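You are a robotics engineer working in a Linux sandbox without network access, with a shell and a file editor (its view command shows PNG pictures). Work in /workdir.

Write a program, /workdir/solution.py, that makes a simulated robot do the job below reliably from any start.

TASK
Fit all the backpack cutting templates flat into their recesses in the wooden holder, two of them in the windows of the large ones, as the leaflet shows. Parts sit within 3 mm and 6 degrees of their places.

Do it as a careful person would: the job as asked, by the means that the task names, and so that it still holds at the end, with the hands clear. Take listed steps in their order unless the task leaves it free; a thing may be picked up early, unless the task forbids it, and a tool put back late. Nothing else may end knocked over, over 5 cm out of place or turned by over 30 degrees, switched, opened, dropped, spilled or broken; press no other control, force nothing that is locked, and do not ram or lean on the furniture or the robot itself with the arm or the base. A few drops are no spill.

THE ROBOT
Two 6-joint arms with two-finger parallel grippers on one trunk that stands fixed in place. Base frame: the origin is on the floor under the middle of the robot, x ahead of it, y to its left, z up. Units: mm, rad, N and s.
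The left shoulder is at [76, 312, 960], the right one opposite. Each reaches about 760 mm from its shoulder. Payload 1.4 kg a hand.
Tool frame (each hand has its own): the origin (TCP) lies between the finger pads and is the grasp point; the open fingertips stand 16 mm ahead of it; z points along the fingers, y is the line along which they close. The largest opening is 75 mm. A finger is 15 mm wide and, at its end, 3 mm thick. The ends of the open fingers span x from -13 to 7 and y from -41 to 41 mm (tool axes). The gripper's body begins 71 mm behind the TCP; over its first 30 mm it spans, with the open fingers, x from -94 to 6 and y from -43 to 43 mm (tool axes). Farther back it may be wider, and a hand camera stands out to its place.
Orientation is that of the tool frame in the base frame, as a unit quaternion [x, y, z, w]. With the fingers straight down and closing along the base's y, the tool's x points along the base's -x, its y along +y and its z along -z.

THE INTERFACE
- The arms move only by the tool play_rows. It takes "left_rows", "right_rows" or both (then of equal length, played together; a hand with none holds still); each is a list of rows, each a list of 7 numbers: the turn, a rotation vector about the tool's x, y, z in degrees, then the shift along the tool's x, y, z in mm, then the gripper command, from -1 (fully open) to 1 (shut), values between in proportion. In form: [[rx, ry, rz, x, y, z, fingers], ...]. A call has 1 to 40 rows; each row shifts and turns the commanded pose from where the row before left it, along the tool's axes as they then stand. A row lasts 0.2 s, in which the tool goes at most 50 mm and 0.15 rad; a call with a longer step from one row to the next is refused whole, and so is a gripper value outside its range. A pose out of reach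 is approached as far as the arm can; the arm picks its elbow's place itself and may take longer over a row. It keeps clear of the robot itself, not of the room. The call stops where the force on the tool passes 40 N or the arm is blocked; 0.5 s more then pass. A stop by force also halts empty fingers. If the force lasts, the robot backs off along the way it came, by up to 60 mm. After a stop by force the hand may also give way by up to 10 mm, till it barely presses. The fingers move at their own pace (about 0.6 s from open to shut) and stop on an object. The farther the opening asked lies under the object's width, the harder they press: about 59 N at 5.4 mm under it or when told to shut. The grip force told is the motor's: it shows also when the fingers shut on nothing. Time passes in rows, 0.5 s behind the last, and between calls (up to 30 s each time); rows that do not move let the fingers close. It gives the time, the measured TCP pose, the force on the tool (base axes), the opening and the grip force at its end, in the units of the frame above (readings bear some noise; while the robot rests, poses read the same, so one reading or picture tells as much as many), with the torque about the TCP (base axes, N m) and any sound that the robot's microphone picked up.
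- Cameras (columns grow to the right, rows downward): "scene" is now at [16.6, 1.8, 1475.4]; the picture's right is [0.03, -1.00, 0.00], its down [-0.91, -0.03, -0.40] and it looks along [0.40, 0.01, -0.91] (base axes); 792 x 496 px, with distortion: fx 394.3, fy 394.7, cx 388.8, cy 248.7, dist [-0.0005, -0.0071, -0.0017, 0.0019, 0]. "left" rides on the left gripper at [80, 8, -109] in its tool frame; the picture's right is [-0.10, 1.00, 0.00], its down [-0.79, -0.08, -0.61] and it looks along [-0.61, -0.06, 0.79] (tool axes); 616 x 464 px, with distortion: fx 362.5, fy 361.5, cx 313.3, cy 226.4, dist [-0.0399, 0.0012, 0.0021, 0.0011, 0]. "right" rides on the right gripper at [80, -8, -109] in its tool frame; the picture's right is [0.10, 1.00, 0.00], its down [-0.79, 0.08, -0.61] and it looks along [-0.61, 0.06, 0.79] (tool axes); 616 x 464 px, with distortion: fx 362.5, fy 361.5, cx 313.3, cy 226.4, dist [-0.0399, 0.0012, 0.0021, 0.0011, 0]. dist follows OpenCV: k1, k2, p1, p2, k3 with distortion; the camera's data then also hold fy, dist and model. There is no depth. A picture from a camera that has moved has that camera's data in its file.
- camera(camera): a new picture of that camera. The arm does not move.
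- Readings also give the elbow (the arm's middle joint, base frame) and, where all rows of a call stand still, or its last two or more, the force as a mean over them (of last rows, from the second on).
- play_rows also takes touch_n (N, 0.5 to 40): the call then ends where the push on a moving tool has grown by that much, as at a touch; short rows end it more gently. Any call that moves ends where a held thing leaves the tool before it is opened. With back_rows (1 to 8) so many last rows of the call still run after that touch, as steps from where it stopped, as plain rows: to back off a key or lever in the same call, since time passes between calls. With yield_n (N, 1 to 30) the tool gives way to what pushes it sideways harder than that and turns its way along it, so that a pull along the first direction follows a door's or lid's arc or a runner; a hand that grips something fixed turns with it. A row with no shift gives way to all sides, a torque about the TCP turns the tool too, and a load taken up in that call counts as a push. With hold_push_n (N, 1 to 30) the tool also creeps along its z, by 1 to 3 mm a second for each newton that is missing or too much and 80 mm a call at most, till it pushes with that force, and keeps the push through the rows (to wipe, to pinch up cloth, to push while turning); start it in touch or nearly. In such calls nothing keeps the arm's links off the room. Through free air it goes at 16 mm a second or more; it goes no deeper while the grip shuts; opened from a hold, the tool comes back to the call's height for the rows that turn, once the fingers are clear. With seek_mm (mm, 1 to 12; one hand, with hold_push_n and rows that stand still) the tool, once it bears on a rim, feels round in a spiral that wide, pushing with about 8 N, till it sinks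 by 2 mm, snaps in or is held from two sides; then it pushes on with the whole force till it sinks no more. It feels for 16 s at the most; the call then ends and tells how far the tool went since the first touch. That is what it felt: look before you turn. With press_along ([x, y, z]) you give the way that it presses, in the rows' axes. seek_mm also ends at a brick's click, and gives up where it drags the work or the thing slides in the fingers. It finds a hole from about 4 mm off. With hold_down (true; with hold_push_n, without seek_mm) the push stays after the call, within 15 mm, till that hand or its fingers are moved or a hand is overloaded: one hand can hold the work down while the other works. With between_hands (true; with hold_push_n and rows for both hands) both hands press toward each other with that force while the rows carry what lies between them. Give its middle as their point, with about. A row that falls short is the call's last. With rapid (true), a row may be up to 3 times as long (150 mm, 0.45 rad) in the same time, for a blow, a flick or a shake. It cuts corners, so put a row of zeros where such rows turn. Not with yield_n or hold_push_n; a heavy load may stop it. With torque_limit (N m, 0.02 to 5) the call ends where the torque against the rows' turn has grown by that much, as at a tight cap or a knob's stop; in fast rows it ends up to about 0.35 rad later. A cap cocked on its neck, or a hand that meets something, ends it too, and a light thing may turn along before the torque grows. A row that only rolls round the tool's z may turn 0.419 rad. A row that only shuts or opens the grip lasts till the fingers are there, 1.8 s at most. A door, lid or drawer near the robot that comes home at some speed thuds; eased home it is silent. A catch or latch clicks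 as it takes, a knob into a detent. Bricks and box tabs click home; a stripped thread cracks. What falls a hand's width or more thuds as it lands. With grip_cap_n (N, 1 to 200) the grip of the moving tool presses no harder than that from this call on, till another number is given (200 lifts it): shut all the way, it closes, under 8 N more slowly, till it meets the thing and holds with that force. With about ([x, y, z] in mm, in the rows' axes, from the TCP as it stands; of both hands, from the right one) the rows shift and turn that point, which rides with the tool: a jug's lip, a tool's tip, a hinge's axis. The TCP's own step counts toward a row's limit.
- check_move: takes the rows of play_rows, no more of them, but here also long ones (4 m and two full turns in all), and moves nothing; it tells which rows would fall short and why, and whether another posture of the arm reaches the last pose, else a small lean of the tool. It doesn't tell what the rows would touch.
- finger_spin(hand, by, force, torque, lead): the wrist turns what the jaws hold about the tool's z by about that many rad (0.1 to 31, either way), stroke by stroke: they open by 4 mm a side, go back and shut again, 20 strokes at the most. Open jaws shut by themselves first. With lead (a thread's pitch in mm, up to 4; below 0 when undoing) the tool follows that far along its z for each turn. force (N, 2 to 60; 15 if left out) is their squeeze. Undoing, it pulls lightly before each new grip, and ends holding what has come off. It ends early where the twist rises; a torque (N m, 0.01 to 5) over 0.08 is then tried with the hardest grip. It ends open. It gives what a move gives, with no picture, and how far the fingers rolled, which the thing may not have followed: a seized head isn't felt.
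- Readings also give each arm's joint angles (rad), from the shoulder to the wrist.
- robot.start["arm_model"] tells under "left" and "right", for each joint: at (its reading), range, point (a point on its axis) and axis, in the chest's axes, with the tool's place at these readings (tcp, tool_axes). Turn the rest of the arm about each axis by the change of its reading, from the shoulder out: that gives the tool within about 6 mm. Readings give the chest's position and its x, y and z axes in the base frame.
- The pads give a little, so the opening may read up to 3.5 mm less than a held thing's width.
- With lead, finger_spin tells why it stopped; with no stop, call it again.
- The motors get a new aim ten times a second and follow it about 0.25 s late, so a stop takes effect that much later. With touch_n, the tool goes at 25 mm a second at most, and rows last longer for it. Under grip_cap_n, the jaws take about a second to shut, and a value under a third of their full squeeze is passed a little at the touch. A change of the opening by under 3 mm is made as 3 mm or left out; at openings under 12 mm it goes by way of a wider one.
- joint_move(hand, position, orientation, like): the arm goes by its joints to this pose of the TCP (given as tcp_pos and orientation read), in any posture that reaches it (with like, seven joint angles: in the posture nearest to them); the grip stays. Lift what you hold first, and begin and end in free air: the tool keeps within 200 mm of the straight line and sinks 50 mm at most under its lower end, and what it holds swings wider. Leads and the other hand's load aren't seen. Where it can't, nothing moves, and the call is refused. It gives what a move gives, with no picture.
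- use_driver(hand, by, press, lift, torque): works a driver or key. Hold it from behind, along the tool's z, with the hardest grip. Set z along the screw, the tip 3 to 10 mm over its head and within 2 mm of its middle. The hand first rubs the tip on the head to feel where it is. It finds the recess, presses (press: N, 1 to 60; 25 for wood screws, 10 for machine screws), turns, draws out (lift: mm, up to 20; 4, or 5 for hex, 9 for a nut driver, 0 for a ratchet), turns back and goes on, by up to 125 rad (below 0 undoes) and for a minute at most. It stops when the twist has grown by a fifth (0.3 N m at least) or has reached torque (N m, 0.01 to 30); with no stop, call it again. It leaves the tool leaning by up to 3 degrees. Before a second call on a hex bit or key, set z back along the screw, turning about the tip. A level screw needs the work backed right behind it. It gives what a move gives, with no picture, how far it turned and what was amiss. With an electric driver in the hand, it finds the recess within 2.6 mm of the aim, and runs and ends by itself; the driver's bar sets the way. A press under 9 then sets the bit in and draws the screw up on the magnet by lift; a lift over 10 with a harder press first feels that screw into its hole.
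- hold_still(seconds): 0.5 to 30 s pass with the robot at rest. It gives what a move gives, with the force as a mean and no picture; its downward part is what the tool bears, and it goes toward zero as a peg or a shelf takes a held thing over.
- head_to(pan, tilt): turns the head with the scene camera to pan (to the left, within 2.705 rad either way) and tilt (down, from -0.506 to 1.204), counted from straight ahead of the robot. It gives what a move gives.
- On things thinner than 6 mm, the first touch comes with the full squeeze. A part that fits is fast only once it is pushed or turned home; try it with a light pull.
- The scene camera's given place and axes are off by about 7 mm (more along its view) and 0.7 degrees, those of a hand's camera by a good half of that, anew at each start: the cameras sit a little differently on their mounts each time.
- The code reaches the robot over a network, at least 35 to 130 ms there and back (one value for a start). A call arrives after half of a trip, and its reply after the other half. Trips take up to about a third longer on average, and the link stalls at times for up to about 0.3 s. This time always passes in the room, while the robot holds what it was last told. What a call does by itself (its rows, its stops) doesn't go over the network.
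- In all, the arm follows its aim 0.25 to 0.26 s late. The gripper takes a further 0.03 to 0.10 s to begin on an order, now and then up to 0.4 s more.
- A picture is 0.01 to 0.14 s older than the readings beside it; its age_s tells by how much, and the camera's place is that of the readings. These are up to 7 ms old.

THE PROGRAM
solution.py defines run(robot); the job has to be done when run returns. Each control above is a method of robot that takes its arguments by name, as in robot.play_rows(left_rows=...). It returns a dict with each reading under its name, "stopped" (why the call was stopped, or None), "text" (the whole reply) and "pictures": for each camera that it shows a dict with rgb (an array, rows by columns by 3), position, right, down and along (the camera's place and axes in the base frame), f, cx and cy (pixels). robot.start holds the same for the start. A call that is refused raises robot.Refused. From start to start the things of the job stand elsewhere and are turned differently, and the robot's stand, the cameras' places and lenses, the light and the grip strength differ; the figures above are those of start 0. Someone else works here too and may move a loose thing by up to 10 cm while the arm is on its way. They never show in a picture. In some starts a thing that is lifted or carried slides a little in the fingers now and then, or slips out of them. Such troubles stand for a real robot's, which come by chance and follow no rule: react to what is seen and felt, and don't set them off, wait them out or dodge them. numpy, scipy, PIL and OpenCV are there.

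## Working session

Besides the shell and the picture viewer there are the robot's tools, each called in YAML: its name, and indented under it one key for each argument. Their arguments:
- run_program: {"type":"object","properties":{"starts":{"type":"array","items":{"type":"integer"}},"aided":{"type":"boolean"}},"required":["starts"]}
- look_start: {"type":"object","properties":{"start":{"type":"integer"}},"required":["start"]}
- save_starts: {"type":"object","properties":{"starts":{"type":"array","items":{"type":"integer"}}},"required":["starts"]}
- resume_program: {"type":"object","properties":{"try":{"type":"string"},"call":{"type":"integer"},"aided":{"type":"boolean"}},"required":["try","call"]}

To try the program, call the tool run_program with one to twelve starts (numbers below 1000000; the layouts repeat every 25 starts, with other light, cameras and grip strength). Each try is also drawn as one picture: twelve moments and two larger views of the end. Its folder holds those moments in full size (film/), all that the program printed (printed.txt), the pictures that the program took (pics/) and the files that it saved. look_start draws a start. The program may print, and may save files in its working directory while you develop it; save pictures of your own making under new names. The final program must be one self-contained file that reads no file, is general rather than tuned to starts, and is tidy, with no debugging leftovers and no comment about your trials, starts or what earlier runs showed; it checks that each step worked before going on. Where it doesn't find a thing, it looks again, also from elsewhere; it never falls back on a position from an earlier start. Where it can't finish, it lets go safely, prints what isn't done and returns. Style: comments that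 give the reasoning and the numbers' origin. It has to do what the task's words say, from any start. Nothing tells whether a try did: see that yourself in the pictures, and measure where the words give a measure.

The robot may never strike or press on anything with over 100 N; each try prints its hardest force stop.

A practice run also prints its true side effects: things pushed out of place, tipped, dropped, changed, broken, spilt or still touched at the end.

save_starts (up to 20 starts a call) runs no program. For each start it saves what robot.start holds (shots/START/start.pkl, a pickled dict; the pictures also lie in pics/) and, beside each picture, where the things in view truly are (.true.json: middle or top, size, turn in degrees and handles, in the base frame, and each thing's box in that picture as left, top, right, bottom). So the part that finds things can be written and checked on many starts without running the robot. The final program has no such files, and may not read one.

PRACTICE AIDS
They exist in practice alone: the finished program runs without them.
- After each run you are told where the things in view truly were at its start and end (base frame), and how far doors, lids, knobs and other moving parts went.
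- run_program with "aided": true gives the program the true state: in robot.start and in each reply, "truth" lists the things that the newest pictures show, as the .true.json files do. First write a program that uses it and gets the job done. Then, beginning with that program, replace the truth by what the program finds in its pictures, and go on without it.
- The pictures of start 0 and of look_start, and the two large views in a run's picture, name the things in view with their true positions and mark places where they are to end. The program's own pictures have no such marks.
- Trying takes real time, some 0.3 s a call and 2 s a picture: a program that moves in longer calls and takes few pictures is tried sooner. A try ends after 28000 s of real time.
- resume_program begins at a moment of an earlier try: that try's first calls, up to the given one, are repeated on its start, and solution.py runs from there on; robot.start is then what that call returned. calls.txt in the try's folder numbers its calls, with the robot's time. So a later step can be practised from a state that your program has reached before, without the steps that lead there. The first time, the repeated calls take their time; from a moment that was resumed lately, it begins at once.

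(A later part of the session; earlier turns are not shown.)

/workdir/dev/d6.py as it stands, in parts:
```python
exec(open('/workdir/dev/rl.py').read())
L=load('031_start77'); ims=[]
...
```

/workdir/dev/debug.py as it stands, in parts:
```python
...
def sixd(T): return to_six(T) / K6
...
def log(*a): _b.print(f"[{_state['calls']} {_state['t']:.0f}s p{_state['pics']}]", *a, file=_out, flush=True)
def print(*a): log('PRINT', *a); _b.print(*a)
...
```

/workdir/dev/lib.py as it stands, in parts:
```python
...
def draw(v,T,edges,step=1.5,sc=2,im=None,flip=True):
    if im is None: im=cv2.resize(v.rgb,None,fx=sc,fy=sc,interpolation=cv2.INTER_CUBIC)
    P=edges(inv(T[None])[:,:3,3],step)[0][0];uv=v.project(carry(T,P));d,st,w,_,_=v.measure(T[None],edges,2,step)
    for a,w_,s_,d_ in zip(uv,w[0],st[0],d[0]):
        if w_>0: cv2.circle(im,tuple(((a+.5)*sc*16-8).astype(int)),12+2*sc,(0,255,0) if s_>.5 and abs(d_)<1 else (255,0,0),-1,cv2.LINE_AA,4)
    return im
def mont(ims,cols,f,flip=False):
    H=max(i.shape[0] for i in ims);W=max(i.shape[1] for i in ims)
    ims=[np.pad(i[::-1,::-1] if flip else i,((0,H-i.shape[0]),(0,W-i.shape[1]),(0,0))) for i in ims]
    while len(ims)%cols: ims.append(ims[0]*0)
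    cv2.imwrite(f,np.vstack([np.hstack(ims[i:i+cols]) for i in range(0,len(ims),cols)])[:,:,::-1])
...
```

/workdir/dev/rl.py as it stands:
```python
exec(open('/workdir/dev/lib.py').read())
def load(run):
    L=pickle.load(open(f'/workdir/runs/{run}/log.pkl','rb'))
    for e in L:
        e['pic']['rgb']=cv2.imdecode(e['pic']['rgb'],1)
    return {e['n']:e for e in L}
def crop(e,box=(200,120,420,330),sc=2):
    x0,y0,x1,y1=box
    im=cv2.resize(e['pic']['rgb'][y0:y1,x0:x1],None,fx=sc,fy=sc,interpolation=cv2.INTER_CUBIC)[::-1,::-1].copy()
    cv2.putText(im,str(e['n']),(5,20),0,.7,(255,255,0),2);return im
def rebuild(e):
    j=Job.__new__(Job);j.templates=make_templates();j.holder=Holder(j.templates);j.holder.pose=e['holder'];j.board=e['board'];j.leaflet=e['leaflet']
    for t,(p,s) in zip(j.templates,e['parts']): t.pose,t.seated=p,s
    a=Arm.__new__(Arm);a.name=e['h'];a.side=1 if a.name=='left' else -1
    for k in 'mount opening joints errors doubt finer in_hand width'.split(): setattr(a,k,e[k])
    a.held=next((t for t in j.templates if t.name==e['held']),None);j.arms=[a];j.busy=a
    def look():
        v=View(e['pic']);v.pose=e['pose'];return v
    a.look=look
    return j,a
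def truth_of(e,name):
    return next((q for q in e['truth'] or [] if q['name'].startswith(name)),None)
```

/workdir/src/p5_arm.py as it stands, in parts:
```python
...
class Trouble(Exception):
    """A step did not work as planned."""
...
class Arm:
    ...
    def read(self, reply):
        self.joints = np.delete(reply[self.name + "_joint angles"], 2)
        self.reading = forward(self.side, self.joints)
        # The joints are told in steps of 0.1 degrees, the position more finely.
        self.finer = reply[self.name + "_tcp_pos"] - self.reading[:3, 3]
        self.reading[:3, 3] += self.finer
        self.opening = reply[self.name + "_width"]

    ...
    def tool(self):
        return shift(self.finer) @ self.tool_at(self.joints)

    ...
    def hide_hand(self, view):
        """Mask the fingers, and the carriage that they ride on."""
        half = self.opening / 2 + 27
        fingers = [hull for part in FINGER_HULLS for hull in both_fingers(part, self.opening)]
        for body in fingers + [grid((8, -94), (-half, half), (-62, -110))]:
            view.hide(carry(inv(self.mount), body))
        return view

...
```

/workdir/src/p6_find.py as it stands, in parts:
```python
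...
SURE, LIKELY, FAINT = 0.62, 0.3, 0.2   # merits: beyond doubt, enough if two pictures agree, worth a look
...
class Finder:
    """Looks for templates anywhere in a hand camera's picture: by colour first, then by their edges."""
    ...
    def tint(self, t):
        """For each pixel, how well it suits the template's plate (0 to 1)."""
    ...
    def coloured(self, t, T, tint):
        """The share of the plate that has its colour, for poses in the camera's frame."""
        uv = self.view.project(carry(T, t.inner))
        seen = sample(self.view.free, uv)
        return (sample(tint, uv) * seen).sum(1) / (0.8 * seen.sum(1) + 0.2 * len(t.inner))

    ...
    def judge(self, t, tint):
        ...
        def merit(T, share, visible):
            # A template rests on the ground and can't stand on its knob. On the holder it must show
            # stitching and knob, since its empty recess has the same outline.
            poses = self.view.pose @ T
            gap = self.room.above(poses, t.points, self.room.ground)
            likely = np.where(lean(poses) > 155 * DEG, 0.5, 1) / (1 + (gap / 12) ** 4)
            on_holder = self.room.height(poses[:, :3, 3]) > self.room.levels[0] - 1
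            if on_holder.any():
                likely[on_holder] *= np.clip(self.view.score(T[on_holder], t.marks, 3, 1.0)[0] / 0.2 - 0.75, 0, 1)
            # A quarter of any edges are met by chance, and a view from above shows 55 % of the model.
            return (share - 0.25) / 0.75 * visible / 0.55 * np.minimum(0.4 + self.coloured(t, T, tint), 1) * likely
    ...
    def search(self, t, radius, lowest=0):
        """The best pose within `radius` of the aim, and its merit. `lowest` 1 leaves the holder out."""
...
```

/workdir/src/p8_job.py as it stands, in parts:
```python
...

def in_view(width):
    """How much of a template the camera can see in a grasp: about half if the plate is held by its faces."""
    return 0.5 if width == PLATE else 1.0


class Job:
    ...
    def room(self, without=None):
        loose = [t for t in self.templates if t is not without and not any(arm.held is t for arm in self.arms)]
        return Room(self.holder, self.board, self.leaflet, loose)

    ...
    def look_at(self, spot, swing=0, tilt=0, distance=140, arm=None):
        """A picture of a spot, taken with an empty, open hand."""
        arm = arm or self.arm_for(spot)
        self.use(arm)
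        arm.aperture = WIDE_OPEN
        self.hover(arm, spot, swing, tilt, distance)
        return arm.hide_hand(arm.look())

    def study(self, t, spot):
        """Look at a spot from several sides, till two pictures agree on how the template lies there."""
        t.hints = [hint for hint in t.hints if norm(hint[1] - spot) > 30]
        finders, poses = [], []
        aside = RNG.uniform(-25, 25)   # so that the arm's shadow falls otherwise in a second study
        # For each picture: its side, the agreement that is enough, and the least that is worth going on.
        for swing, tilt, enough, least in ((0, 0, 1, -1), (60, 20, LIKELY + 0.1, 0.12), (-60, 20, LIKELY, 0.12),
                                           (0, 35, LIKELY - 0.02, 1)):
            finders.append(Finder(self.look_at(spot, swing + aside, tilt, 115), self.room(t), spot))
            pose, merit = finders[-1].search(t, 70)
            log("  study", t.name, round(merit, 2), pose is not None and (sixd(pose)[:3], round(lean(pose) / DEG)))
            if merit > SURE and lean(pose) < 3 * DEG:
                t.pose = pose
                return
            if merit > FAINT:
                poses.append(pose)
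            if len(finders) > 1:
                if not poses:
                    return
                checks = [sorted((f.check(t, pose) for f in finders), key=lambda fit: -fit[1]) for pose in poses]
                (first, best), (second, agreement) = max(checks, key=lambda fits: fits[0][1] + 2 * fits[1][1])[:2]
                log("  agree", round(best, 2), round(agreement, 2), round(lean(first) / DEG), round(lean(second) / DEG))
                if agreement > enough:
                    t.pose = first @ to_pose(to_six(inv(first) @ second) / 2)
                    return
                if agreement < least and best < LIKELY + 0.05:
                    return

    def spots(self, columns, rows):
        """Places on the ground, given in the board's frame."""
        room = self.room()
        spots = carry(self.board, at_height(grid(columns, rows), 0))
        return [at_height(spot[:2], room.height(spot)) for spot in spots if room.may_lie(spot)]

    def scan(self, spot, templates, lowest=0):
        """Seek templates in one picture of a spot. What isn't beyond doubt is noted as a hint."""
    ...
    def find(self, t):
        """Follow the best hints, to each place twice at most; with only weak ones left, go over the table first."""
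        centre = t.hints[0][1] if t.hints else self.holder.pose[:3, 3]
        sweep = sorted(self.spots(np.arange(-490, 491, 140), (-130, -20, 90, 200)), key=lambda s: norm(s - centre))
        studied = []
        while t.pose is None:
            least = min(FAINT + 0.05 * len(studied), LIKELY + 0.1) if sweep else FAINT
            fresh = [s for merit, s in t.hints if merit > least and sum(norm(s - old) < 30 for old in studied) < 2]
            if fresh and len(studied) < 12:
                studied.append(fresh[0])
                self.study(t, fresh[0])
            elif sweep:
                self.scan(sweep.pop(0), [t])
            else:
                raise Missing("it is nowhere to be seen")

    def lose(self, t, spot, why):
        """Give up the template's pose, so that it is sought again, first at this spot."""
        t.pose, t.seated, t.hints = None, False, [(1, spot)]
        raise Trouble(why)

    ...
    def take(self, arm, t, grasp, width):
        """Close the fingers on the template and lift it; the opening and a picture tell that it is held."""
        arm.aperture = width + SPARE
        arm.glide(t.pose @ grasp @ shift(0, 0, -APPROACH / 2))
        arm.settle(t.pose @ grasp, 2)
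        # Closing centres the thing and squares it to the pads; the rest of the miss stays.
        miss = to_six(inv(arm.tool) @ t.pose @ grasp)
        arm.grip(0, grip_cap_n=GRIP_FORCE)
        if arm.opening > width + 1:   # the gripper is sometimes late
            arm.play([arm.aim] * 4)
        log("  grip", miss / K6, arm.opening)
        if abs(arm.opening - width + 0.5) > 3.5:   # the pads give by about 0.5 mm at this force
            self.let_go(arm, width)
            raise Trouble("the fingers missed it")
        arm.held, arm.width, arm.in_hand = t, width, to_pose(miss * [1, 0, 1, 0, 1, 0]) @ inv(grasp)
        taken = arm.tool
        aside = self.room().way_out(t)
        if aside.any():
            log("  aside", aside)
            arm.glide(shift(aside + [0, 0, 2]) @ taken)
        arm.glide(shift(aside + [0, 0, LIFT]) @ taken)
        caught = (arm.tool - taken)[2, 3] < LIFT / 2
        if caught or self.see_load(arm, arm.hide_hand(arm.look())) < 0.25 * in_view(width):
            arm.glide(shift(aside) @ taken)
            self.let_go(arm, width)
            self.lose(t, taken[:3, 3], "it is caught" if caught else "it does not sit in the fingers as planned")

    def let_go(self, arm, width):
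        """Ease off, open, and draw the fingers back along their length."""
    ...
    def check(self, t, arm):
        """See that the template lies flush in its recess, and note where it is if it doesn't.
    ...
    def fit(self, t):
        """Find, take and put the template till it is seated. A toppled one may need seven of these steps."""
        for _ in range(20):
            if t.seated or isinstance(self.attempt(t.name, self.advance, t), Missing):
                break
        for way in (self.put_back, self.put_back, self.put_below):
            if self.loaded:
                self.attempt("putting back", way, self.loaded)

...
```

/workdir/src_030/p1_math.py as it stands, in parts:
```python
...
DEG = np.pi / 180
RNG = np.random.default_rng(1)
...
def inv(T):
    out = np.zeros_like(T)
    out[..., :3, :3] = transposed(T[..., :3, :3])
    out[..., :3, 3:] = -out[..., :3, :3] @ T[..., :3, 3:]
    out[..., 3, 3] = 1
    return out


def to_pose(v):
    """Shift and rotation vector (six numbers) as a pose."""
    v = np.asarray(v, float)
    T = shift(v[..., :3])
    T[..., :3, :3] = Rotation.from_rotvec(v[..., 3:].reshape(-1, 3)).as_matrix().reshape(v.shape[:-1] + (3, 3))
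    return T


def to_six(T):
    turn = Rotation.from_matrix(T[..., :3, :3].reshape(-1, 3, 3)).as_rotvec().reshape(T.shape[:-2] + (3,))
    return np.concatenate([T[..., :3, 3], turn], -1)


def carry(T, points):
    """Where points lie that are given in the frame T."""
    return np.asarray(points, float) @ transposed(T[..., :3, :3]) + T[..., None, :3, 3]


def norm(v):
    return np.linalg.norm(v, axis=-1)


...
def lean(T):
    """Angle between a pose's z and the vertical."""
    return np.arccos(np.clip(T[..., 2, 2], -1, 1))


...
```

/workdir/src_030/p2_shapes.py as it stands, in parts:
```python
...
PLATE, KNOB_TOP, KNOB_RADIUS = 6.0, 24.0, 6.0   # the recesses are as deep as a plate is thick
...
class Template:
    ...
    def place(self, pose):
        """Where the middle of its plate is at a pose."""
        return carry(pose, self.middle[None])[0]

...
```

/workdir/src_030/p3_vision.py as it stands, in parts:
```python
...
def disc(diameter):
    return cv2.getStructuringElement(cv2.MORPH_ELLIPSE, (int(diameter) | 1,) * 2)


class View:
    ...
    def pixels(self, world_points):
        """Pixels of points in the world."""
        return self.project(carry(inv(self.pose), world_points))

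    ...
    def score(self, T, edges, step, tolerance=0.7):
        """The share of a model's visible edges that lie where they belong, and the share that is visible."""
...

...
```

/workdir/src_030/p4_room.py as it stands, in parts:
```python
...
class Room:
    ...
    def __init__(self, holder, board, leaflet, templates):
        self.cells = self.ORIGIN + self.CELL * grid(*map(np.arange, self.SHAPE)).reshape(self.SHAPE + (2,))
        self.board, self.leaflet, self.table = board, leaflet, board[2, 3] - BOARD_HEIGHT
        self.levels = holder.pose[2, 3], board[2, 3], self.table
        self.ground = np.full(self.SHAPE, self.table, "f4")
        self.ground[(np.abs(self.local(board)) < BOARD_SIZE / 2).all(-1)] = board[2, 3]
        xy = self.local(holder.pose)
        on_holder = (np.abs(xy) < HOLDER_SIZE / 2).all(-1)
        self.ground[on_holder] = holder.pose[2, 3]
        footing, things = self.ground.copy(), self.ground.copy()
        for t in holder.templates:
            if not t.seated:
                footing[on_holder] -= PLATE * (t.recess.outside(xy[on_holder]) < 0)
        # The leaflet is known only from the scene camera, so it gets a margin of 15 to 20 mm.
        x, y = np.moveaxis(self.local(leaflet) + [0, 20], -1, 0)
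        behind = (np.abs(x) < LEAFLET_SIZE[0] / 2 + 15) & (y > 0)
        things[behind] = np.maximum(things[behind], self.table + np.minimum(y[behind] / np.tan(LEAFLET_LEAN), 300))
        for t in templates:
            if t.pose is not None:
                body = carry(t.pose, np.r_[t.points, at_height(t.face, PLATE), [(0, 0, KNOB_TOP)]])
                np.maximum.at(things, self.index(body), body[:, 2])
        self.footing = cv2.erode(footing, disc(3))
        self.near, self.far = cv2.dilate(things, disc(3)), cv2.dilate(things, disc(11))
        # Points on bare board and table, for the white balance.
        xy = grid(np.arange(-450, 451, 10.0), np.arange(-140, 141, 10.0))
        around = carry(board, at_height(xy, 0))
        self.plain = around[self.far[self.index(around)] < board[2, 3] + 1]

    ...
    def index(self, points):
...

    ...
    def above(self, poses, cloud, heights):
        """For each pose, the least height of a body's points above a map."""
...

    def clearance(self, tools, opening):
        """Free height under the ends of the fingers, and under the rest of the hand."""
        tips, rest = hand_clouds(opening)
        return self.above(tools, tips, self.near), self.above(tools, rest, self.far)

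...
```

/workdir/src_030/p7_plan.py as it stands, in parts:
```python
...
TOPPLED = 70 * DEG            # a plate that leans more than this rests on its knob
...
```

```bash
cd /workdir; export OMP_NUM_THREADS=1 OPENBLAS_NUM_THREADS=1; cat > dev/q1.py <<'EOF'
exec(open('/workdir/dev/rl.py').read())
L=load('033_start112')
ims=[]
for n in (76,77,78,79,80,84,86,88,89,90,91,113):
    e=L[n];j,a=rebuild(e);v=a.look()
    uv=v.pixels(np.array([[478.,-503,760]]))[0]
    x,y=uv.round().astype(int)
    im=np.pad(v.rgb,((100,100),(100,100),(0,0)))
    x=np.clip(x,-30,640);y=np.clip(y,-30,490)
    c=cv2.resize(im[y+30:y+170,x+30:x+170],None,fx=2.5,fy=2.5,interpolation=cv2.INTER_CUBIC)[::-1,::-1].copy()
    cv2.putText(c,str(n),(5,20),0,.7,(255,255,0),2);ims.append(c)
    print(n,truth_of(e,'lash'),sixd(e['board']))
mont(ims,4,'v/a.png')
EOF
python dev/q1.py
```

```text
76 {'name': 'lash patch template', 'centre': [480.0, -507.0, 760.0], 'size': [34.0, 34.0, 24.0], 'yaw': 155.0, 'tilt': 113, 'foot_top_z': [733.0, 787.0]} [511.02 -88.4  758.76   0.     0.   -89.95]
77 {'name': 'lash patch template', 'centre': [480.0, -507.0, 760.0], 'size': [34.0, 34.0, 24.0], 'yaw': 155.0, 'tilt': 113, 'foot_top_z': [733.0, 787.0]} [511.02 -88.4  758.76   0.     0.   -89.95]
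78 {'name': 'lash patch template', 'centre': [480.0, -507.0, 760.0], 'size': [34.0, 34.0, 24.0], 'yaw': 155.0, 'tilt': 113, 'foot_top_z': [733.0, 787.0]} [511.02 -88.4  758.76   0.     0.   -89.95]
79 {'name': 'lash patch template', 'centre': [480.0, -507.0, 760.0], 'size': [34.0, 34.0, 24.0], 'yaw': 155.0, 'tilt': 113, 'foot_top_z': [733.0, 787.0]} [511.02 -88.4  758.76   0.     0.   -89.95]
80 {'name': 'lash patch template', 'centre': [480.0, -507.0, 760.0], 'size': [34.0, 34.0, 24.0], 'yaw': 155.0, 'tilt': 113, 'foot_top_z': [733.0, 787.0]} [511.02 -88.4  758.76   0.     0.   -89.95]
84 {'name': 'lash patch template', 'centre': [480.0, -507.0, 760.0], 'size': [34.0, 34.0, 24.0], 'yaw': 155.0, 'tilt': 113, 'foot_top_z': [733.0, 787.0]} [511.02 -88.4  758.76   0.     0.   -89.95]
86 {'name': 'lash patch template', 'centre': [480.0, -507.0, 760.0], 'size': [34.0, 34.0, 24.0], 'yaw': 155.0, 'tilt': 113, 'foot_top_z': [733.0, 787.0]} [511.02 -88.4  758.76   0.     0.   -89.95]
88 {'name': 'lash patch template', 'centre': [480.0, -507.0, 760.0], 'size': [34.0, 34.0, 24.0], 'yaw': 155.0, 'tilt': 113, 'foot_top_z': [733.0, 787.0]} [511.02 -88.4  758.76   0.     0.   -89.95]
89 {'name': 'lash patch template', 'centre': [480.0, -507.0, 760.0], 'size': [34.0, 34.0, 24.0], 'yaw': 155.0, 'tilt': 113, 'foot_top_z': [733.0, 787.0]} [511.02 -88.4  758.76   0.     0.   -89.95]
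90 {'name': 'lash patch template', 'centre': [480.0, -507.0, 760.0], 'size': [34.0, 34.0, 24.0], 'yaw': 155.0, 'tilt': 113, 'foot_top_z': [733.0, 787.0]} [511.02 -88.4  758.76   0.     0.   -89.95]
91 {'name': 'lash patch template', 'centre': [480.0, -507.0, 760.0], 'size': [34.0, 34.0, 24.0], 'yaw': 155.0, 'tilt': 113, 'foot_top_z': [733.0, 787.0]} [511.02 -88.4  758.76   0.     0.   -89.95]
113 {'name': 'lash patch template', 'centre': [480.0, -507.0, 760.0], 'size': [34.0, 34.0, 24.0], 'yaw': 155.0, 'tilt': 113, 'foot_top_z': [733.0, 787.0]} [511.02 -88.4  758.76   0.     0.   -89.95]
```

View /workdir/v/a.png

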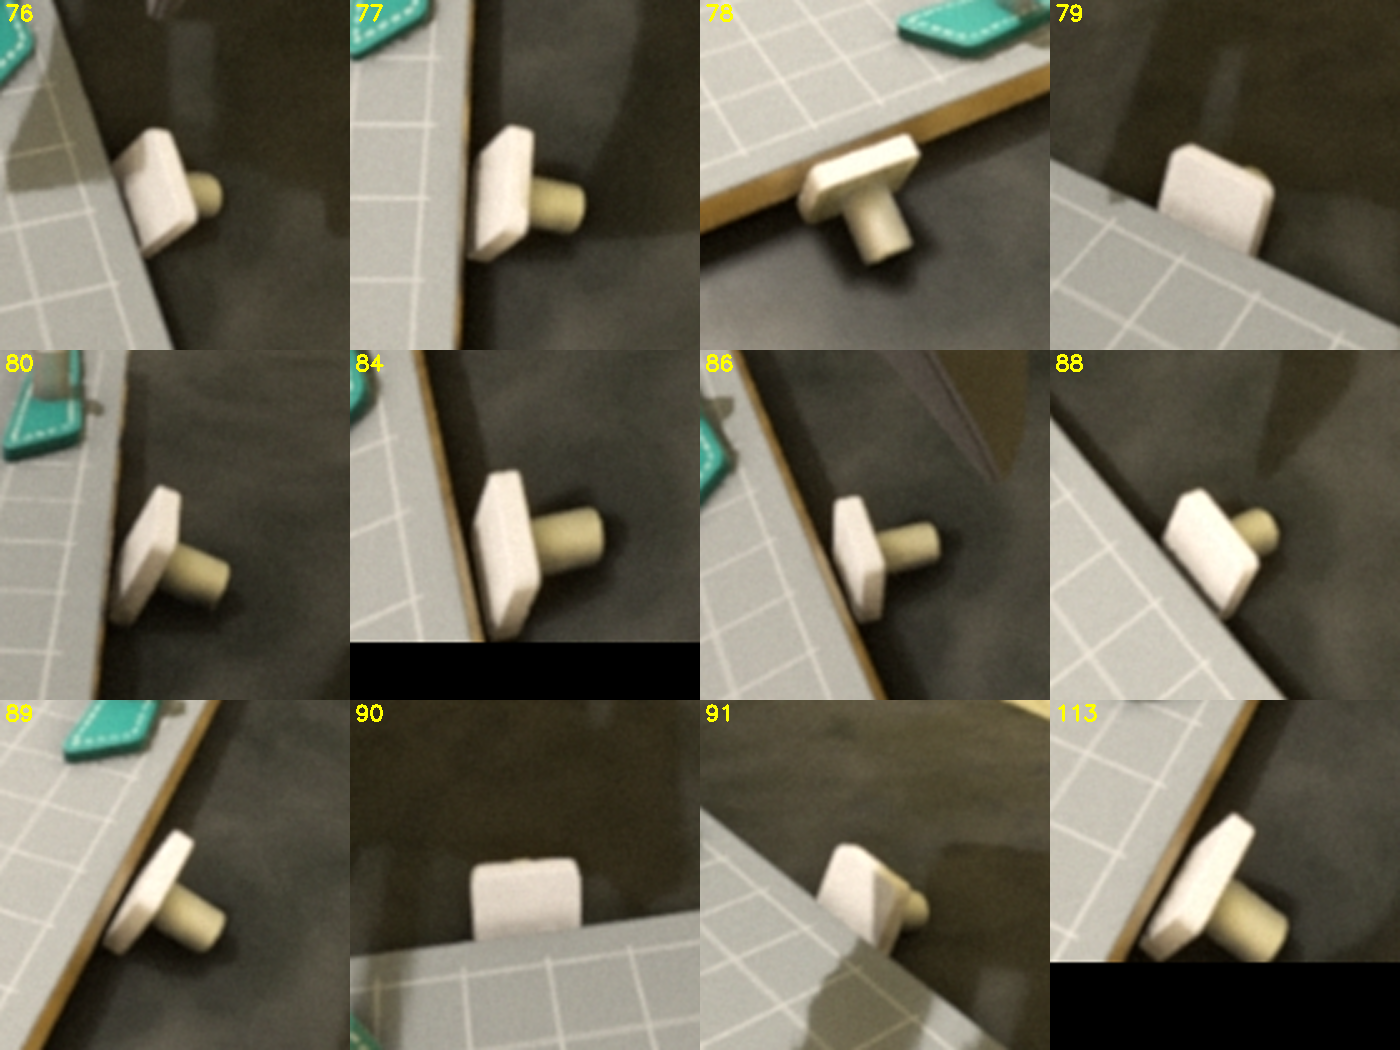

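```bash
cd /workdir; export OMP_NUM_THREADS=1 OPENBLAS_NUM_THREADS=1; cat > dev/q2.py <<'EOF'
exec(open('/workdir/dev/rl.py').read())
L=load('033_start112')
def fin(n):
    e=L[n];j,a=rebuild(e);t=j.templates[2];v=a.hide_hand(a.look())
    return Finder(v,j.room(t),np.array([477.,-495,755])),t
f,t=fin(89);P,m=f.search(t,70);print(m,sixd(P),lean(P)/DEG)
pickle.dump(P,open('/tmp/lash112.pkl','wb'))
ims=[]
for n in (76,77,78,79,80,84,86,88,89,90,91,113):
    f,t=fin(n);v=f.view
    pose,m=f.check(t,P);T=(inv(v.pose)@pose)[None]
    sh,vis=v.score(T,t.edges,1.5);col=f.coloured(t,T,f.tint(t));gap=f.room.above(pose,t.points,f.room.ground)
    print(n,'merit %.2f share %.2f vis %.2f col %.2f gap %.1f'%(m,sh[0],vis[0],col[0],gap),sixd(inv(P)@pose))
    im=draw(v,T[0],t.edges,sc=3);x,y=(v.pixels(t.place(pose)[None])[0]*3).round().astype(int)
    im=np.pad(im,((200,200),(200,200),(0,0)))[y+30:y+370,x+30:x+370][::-1,::-1].copy();cv2.putText(im,str(n),(5,20),0,.7,(255,255,0),2);ims.append(im)
mont(ims,4,'v/a.png')
EOF
python dev/q2.py
```

```text
0.3430593742487872 [ 470.65 -495.24  759.45   58.62  117.15  -78.16] 113.0697295511219
76 merit 0.18 share 0.48 vis 0.32 col 0.94 gap 4.3 [-3.57  3.82 -0.63 -0.2  -1.46 -5.18]
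77 merit 0.23 share 0.58 vis 0.29 col 1.00 gap 2.9 [-1.61  2.93 -0.44  2.16 -2.08 -1.19]
78 merit 0.29 share 0.57 vis 0.38 col 0.75 gap 3.4 [-3.27  2.56  3.16  0.3   1.26 -5.54]
79 merit 0.07 share 0.50 vis 0.33 col 1.00 gap -14.2 [ 0.06  6.5  -3.16 -0.79  0.6  -6.28]
80 merit 0.07 share 0.59 vis 0.30 col 0.83 gap -14.8 [ 2.35  2.2  -0.97  0.32  0.51 -2.73]
84 merit 0.27 share 0.65 vis 0.29 col 0.98 gap 4.3 [-2.52  2.28 -0.65  1.76  0.64 -3.05]
86 merit 0.16 share 0.61 vis 0.30 col 0.92 gap -10.7 [ 0.04 -0.85 -3.19 -1.42  2.77  0.87]
88 merit 0.17 share 0.48 vis 0.32 col 0.94 gap 5.3 [-4.23  2.73 -0.94 -2.06 -1.69 -4.46]
89 merit 0.34 share 0.74 vis 0.29 col 0.95 gap 3.1 [-0.03 -0.11 -0.01  0.01  0.01  0.2 ]
90 merit 0.07 share 0.52 vis 0.33 col 1.00 gap -14.5 [-2.5   7.85 -6.37 -1.37 -0.15 -5.  ]
91 merit 0.04 share 0.45 vis 0.33 col 0.92 gap -15.4 [ 2.03  5.14 -2.31  0.78  0.81 -5.11]
113 merit 0.33 share 0.77 vis 0.26 col 0.99 gap 2.3 [-1.65  3.16  0.53  0.45  0.27 -0.58]
```

View /workdir/v/a.png

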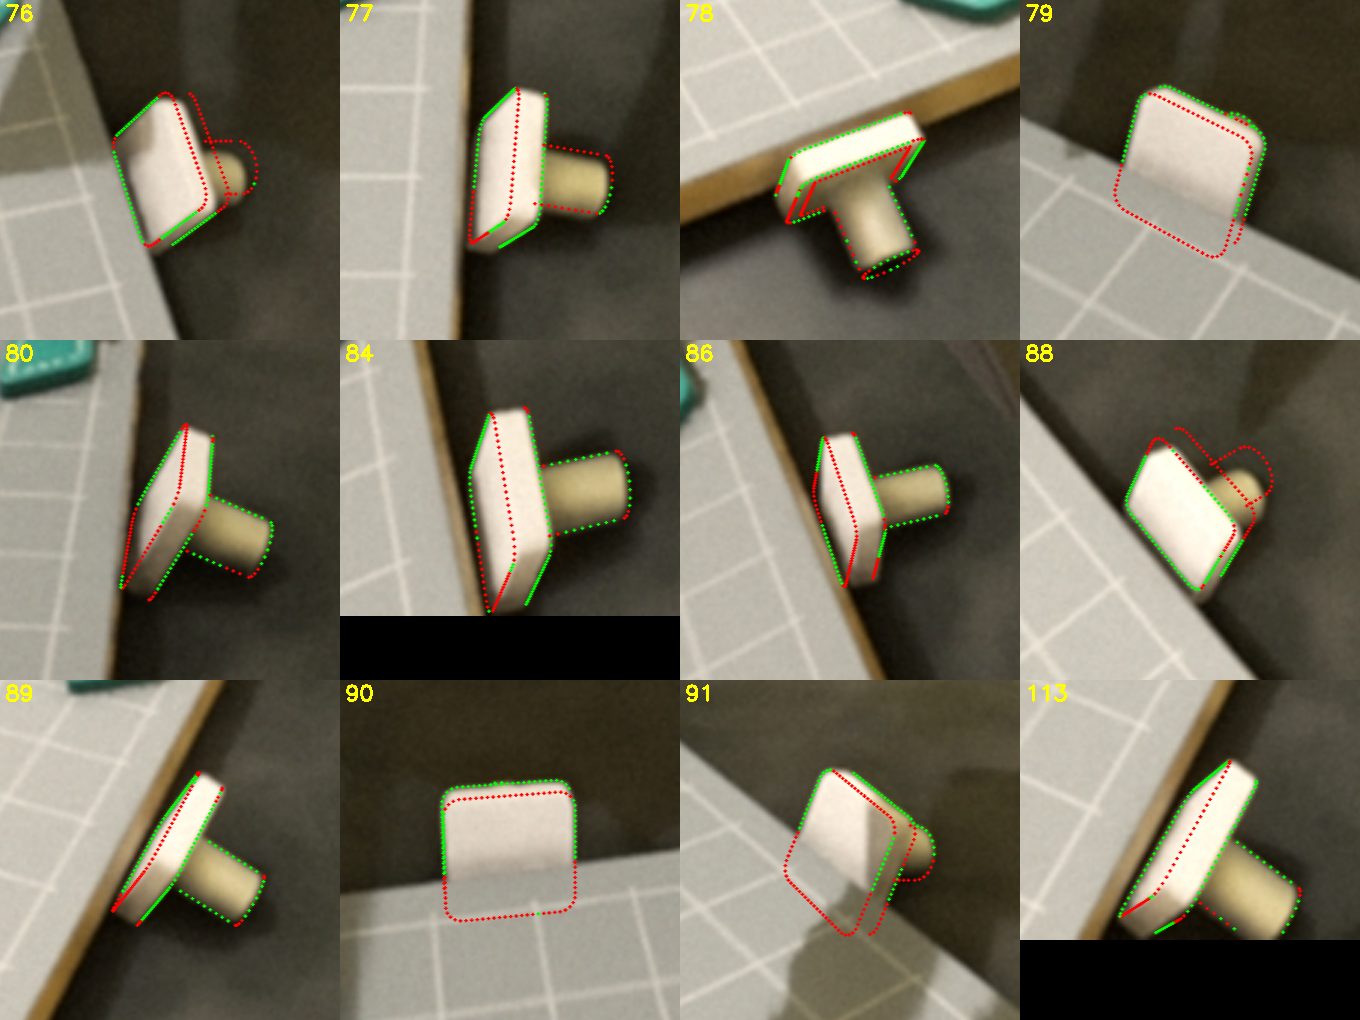

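```bash
cd /workdir; export OMP_NUM_THREADS=1 OPENBLAS_NUM_THREADS=1; python - <<'EOF'
p='src/p4_room.py'
s=open(p).read()
s=s.replace('''        self.footing = cv2.erode(footing, disc(3))
''','''        self.footing = cv2.erode(footing, disc(3))
        self.ground_range = cv2.erode(self.ground, disc(9)), cv2.dilate(self.ground, disc(5))
''')
s=s.replace('''    def clearance(self, tools, opening):''','''    def off_ground(self, poses, cloud):
        """How far a body floats or is sunk. Steps are known to about 4 mm, and a plate can slip under the board."""
        most, least = (self.above(poses, cloud, heights) for heights in self.ground_range)
        return np.maximum(least, 0) - np.minimum(most, 0)

    def clearance(self, tools, opening):''')
open(p,'w').write(s)
p='src/p6_find.py'
s=open(p).read()
s=s.replace("gap = self.room.above(poses, t.points, self.room.ground)","gap = self.room.off_ground(poses, t.points)")
open(p,'w').write(s)
EOF
python dev/q2.py
cat > dev/q3.py <<'EOF'
# all study groups in logs: agreement vs whether the candidate was near the truth
import re,glob,sys,pickle,numpy as np
rows=[]
for f in sorted(glob.glob('/workdir/runs/0[23]*/out.txt')):
    T=open(f).read().split('\n');d=f.rsplit('/',1)[0];L=None
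    grp=None
    for i,l in enumerate(T):
        m=re.match(r'\[(\d+) (\d+)s p(\d+)\]\s+agree ([-\d.]+) ([-\d.]+) (\d+) (\d+)',l)
        if not m: continue
        s=re.match(r'\[\d+ \d+s p\d+\]\s+study (.*?) (-?[\d.]+) (.*)',T[i-1])
        if not s: continue
        if L is None:
            try: L={e['n']:(e['truth'],e['pose']) for e in pickle.load(open(d+'/log.pkl','rb'))}
            except Exception: L={}
        tr,pose=L.get(int(m[3]),(None,None))
        if tr is None: continue
        q=next((q for q in tr if q['name'].startswith(s[1])),None)
        near=False
        if q:
            c=np.linalg.inv(pose)@np.r_[q['centre'],1];near=np.hypot(c[0]/c[2],c[1]/c[2])<0.33 and abs(int(m[6])-(q.get('tilt') or 0))<15
        rows.append((near,float(m[5]),float(m[4]),s[1],int(m[6]),d.split('/')[-1],m[3]))
for near in (False,True):
    R=sorted([r for r in rows if r[0]==near],key=lambda r:r[1]*(1 if near else -1));print(near,len(R))
    for r in R[:32]: print(' ',*r[1:])
EOF
python dev/q3.py
```

```text
0.3541551189855146 [ 470.84 -495.27  759.4   110.32   30.56  -21.72] 113.34330076269413
76 merit 0.22 share 0.53 vis 0.32 col 0.93 gap -12.5 [ 4.21  0.86 -2.85  0.04 -0.23 -8.68]
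77 merit 0.26 share 0.61 vis 0.30 col 0.90 gap -9.9 [-0.43  2.25 -2.52  0.31  1.44 -3.98]
78 merit 0.22 share 0.50 vis 0.37 col 0.73 gap 3.2 [ 2.    3.59  3.4   2.28 -2.28 -3.16]
79 merit -0.04 share 0.20 vis 0.33 col 0.97 gap -14.3 [ 4.87  0.37 -2.97 -0.83  0.82 -1.45]
80 merit 0.23 share 0.56 vis 0.30 col 0.79 gap -15.7 [ 1.9  -2.68 -1.    0.05 -0.02 -2.72]
84 merit 0.27 share 0.64 vis 0.29 col 0.87 gap -10.4 [ 0.15  2.75 -1.83  0.48  2.64 -1.35]
86 merit 0.30 share 0.68 vis 0.29 col 0.94 gap -14.2 [ 1.22 -1.38 -2.03 -0.13 -0.59 -1.45]
88 merit 0.29 share 0.64 vis 0.31 col 0.95 gap -14.0 [ 4.52  0.17 -2.58 -4.69 -2.54 -7.55]
89 merit 0.35 share 0.76 vis 0.29 col 0.96 gap 2.4 [-0.23  0.02 -0.03 -0.16  0.01 -0.61]
90 merit 0.12 share 0.40 vis 0.33 col 1.00 gap -14.9 [ 8.36  0.52 -3.12 -0.23  1.92 -7.45]
91 merit 0.04 share 0.30 vis 0.32 col 0.93 gap -15.4 [ 3.74 -1.5  -2.71 -2.98 -3.25 -2.88]
113 merit 0.30 share 0.74 vis 0.26 col 0.99 gap 2.6 [ 2.1   1.7   0.35 -0.44 -0.25 -2.23]
False 36
  0.45 0.47 left strap 102 024_start69 86
  0.4 0.46 left strap 118 024_start69 32
  0.38 0.46 handle 108 029_start58 138
  0.35 0.44 handle 125 029_start58 30
  0.35 0.36 handle 124 029_start58 31
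  0.29 0.43 handle 76 029_start70 28
  0.26 0.42 handle 75 029_start70 143
  0.21 0.29 handle 113 026_start108 29
  0.21 0.29 handle 113 026_start108 30
  0.18 0.34 lash patch 113 033_start112 113
  0.17 0.3 lash patch 132 033_start112 105
  0.17 0.3 lash patch 132 033_start112 106
  0.16 0.31 lash patch 133 033_start112 95
  0.16 0.31 lash patch 133 033_start112 96
  0.16 0.31 lash patch 133 033_start112 97
  0.16 0.34 lash patch 113 033_start112 115
  0.15 0.25 handle 55 029_start58 115
  0.15 0.25 handle 55 029_start58 116
  0.15 0.25 handle 55 029_start58 117
  0.15 0.25 lash patch 133 033_start112 100
  0.15 0.25 lash patch 133 033_start112 101
  0.15 0.3 lash patch 132 033_start112 107
  0.14 0.25 lash patch 133 033_start112 99
  0.04 0.2 lash patch 124 033_start112 117
  0.03 0.21 lash patch 135 033_start112 28
  0.03 0.34 lash patch 123 033_start112 109
  0.03 0.2 lash patch 147 033_start112 204
  0.03 0.23 lash patch 34 033_start112 286
  0.02 0.27 lash patch 46 033_start112 320
  0.01 0.26 lash patch 39 033_start112 249
  0.01 0.24 lash patch 58 033_start112 280
  -0.0 0.3 lash patch 33 033_start112 211
True 141
  0.16 0.34 lash patch 113 033_start112 114
  0.16 0.36 lash patch 113 033_start112 296
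  0.16 0.36 lash patch 113 033_start112 297
  0.16 0.36 lash patch 113 033_start112 298
  0.17 0.34 lash patch 113 033_start112 89
  0.17 0.34 lash patch 113 033_start112 90
  0.17 0.34 lash patch 113 033_start112 91
  0.17 0.35 lash patch 113 033_start112 314
  0.17 0.35 lash patch 113 033_start112 315
  0.17 0.35 lash patch 113 033_start112 316
  0.18 0.35 lash patch 113 033_start112 229
  0.18 0.35 lash patch 113 033_start112 230
  0.18 0.35 lash patch 113 033_start112 231
  0.19 0.67 side pocket 8 029_start50 133
  0.21 0.29 handle 113 026_start108 28
  0.21 0.47 side pocket 50 030_start95 32
  0.21 0.29 lash patch 114 033_start112 241
  0.21 0.29 lash patch 114 033_start112 242
  0.21 0.29 lash patch 114 033_start112 243
  0.22 0.38 left strap 99 024_start69 85
  0.25 0.45 handle 104 030_start95 28
  0.26 0.42 handle 105 024_start70 28
  0.26 0.27 lash patch 113 033_start112 78
  0.26 0.27 lash patch 113 033_start112 79
  0.26 0.27 lash patch 113 033_start112 80
  0.27 0.5 lash patch 0 024_start58 49
  0.27 0.32 lash patch 13 030_start83 73
  0.28 0.32 handle 111 026_start108 89
  0.28 0.32 handle 112 026_start108 90
  0.29 0.42 lash patch 113 024_start69 28
  0.29 0.32 handle 111 026_start108 91
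  0.29 0.58 side pocket 44 029_start50 28
```

```bash
cd /workdir; export OMP_NUM_THREADS=1 OPENBLAS_NUM_THREADS=1; cat > dev/q4.py <<'EOF'
# replay the study groups of a run
exec(open('/workdir/dev/rl.py').read())
import re
run,name,part=sys.argv[1],sys.argv[2],int(sys.argv[3])
L=load(run);ns=[int(m[1]) for l in open(f'runs/{run}/out.txt') if (m:=re.match(r'\[\d+ \d+s p(\d+)\]\s+study '+name,l))]
def spot(n):
    e=L[n];tool=e['pose']@inv(e['mount']);p=carry(tool,[[-10,0,0]])[0];return p+tool[:3,2]*(762-p[2])/tool[2,2]
G=[]
for n in ns:
    if G and n==G[-1][-1]+1 and len(G[-1])<4 and norm(spot(n)-spot(G[-1][0]))<20: G[-1].append(n)
    else: G.append([n])
for g in G[part::2]:
    F=[];P=[];out=''
    for n in g:
        j,a=rebuild(L[n]);t=next(t for t in j.templates if t.name==name)
        F.append(Finder(a.hide_hand(a.look()),j.room(t),spot(g[0])));pose,m=F[-1].search(t,70);out+=' %.2f'%m
        if m>FAINT: P.append(pose)
        if len(F)>1 and P:
            checks=[sorted((f.check(t,p) for f in F),key=lambda x:-x[1]) for p in P]
            (first,b),(second,ag)=max(checks,key=lambda x:x[0][1]+2*x[1][1])[:2];out+=' (%.2f %.2f %d)'%(b,ag,lean(first)/DEG)
    print(g,spot(g[0])[:2].round(),out,flush=True)
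EOF
(timeout 550 python dev/q4.py 033_start112 "lash patch" 0 > /tmp/q0.txt &  timeout 550 python dev/q4.py 033_start112 "lash patch" 1 > /tmp/q1.txt; wait); cat /tmp/q0.txt /tmp/q1.txt
```

```text
[27, 28] [474. 194.]  0.21 0.20 (0.21 0.03 139)
[77, 78, 79, 80] [ 477. -496.]  0.34 0.29 (0.34 0.28 114) 0.21 (0.34 0.28 114) 0.27 (0.34 0.28 114)
[92, 93] [554. 294.]  0.20 0.19 (0.21 -0.04 103)
[98, 99, 100, 101] [ 610. -446.]  0.29 0.20 (0.30 0.25 132) 0.19 (0.30 0.25 132) 0.21 (0.30 0.25 132)
[104, 105, 106, 107] [ 612. -388.]  0.28 0.24 (0.23 0.22 130) 0.23 (0.23 0.22 130) 0.22 (0.23 0.22 130)
[110, 111] [442. 296.]  0.19 0.16
[116, 117] [655.  79.]  0.24 0.24 (0.24 0.04 79)
[210, 211] [476.  11.]  0.31 0.18 (0.31 -0.02 33)
[240, 241, 242, 243] [ 481. -497.]  0.33 0.29 (0.32 0.29 114) 0.21 (0.32 0.29 114) 0.27 (0.32 0.29 115)
[246, 247] [589. 295.]  0.07 0.16
[250, 251] [401. 300.]  0.18 0.17
[254, 255] [440. 107.]  0.18 0.18
[285, 286] [464.  25.]  0.19 0.16
[313, 314, 315, 316] [ 469. -495.]  0.30 0.35 (0.35 0.30 113) 0.23 (0.35 0.30 113) 0.16 (0.35 0.30 113)
[319, 320] [435.  58.]  0.15 0.17
[323, 324] [ 646. -326.]  0.21 0.30 (0.30 -0.06 72)
[53, 54] [521. 301.]  0.08 0.21 (0.22 -0.08 53)
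[88, 89, 90, 91] [ 467. -496.]  0.31 0.35 (0.34 0.31 113) 0.26 (0.34 0.31 113) 0.19 (0.34 0.31 113)
[94, 95, 96, 97] [ 589. -478.]  0.25 0.29 (0.23 0.21 131) 0.20 (0.23 0.21 131) 0.21 (0.23 0.21 131)
[102, 103] [ 740. -669.]  0.15 0.14
[108, 109] [ 645. -325.]  0.22 0.33 (0.33 0.03 123)
[112, 113, 114, 115] [ 523. -478.]  0.29 0.34 (0.34 0.24 113) 0.25 (0.34 0.24 113) 0.22 (0.34 0.24 113)
[203, 204] [441.  12.]  0.17 0.20
[228, 229, 230, 231] [ 479. -495.]  0.30 0.35 (0.35 0.30 113) 0.25 (0.35 0.30 113) 0.17 (0.35 0.30 113)
[244, 245] [360. 311.]  0.18 0.18
[248, 249] [433.  52.]  0.15 0.18
[252, 253] [ 638. -330.]  0.21 0.29 (0.21 -0.04 95)
[279, 280] [516.  -1.]  0.17 0.19
[295, 296, 297, 298] [ 481. -496.]  0.30 0.37 (0.36 0.28 113) 0.23 (0.36 0.29 113) 0.17 (0.36 0.28 113)
[317, 318] [402. 302.]  0.18 0.17
[321, 322] [ 723. -663.]  0.15 0.11
[325, 326] [440. 286.]  0.18 0.17
```

```bash
cd /workdir; python - <<'EOF'
p='src/p8_job.py'
s=open(p).read()
old=s[s.index('    def study(self, t, spot):'):s.index('    def spots(self, columns, rows):')]
new='''    def study(self, t, spot):
        """Look at a spot from several sides, till two pictures agree on how the template lies there.

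        Gives the best pose found and the agreement on it, also where that is too weak to adopt the pose.
        """
        t.hints = [hint for hint in t.hints if norm(hint[1] - spot) > 30]
        finders, poses, agreement = [], [], 0
        aside = RNG.uniform(-25, 25)   # so that the arm's shadow falls otherwise in a second study
        # For each picture: its side, the agreement that is enough, and the least that is worth going on.
        for swing, tilt, enough, least in ((0, 0, 1, -1), (60, 20, LIKELY + 0.1, 0.12), (-60, 20, LIKELY, 0.12),
                                           (0, 35, LIKELY - 0.02, 1)):
            finders.append(Finder(self.look_at(spot, swing + aside, tilt, 115), self.room(t), spot))
            pose, merit = finders[-1].search(t, 70)
            log("  study", t.name, round(merit, 2), pose is not None and (sixd(pose)[:3], round(lean(pose) / DEG)))
            if merit > SURE and lean(pose) < 3 * DEG:
                t.pose = pose
                break
            if merit > FAINT:
                poses.append(pose)
            if len(finders) > 1:
                if not poses:
                    break
                checks = [sorted((f.check(t, pose) for f in finders), key=lambda fit: -fit[1]) for pose in poses]
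                (first, best), (second, agreement) = max(checks, key=lambda fits: fits[0][1] + 2 * fits[1][1])[:2]
                pose = first @ to_pose(to_six(inv(first) @ second) / 2)
                log("  agree", round(best, 2), round(agreement, 2), round(lean(first) / DEG), round(lean(second) / DEG))
                if agreement > enough:
                    t.pose = pose
                    break
                if agreement < least and best < LIKELY + 0.05:
                    break
        return pose, agreement

'''
s=s.replace(old,new)
s=s.replace('''        studied = []
        while t.pose is None:''','''        studied, best = [], (None, 0)
        while t.pose is None:''')
s=s.replace('''                self.study(t, fresh[0])
            elif sweep:
                self.scan(sweep.pop(0), [t])
''','''                best = max(best, self.study(t, fresh[0]), key=lambda found: found[1])
            elif sweep:
                self.scan(sweep.pop(0), [t])
            elif best[1] > FAINT:   # a small plate seen from below may show too few edges for more
                t.pose = best[0]
''')
s=s.replace('''def in_view(width):
    """How much of a template the camera can see in a grasp: about half if the plate is held by its faces."""
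    return 0.5 if width == PLATE else 1.0
''','''def in_view(t, width):
    """How many of a template's edges can show in a grasp: about half if the plate is seen edge-on."""
    return 0.5 if width == PLATE or lean(t.pose) > TOPPLED else 1.0
''')
s=s.replace("in_view(width)","in_view(t, width)")
s=s.replace('''            self.let_go(arm, width)
            raise Trouble("the fingers missed it")''','''            self.let_go(arm, width)
            self.lose(t, t.place(t.pose), "the fingers missed it")''')
s=s.replace("for _ in range(20):","for _ in range(24):")
open(p,'w').write(s)
EOF
grep -n "in_view" src/*.py; grep -h "held \[" runs/0[23]*/out.txt | sed 's/.*held \[\([0-9.]*\), \([0-9.]*\)\].*/\1 \2/' | awk '{m=($1>$2?$1:$2); print int(m*10)/10}' | sort | uniq -c
```

```text
src/p8_job.py:19:def in_view(t, width):
src/p8_job.py:282:        elif merit < FAINT * in_view(t, width):
src/p8_job.py:343:        if caught or self.see_load(arm, arm.hide_hand(arm.look())) < 0.25 * in_view(t, width):
      1 0.1
      1 0.2
      3 0.3
     35 0.4
    359 0.5
   1027 0.6
    731 0.7
     58 0.8
```

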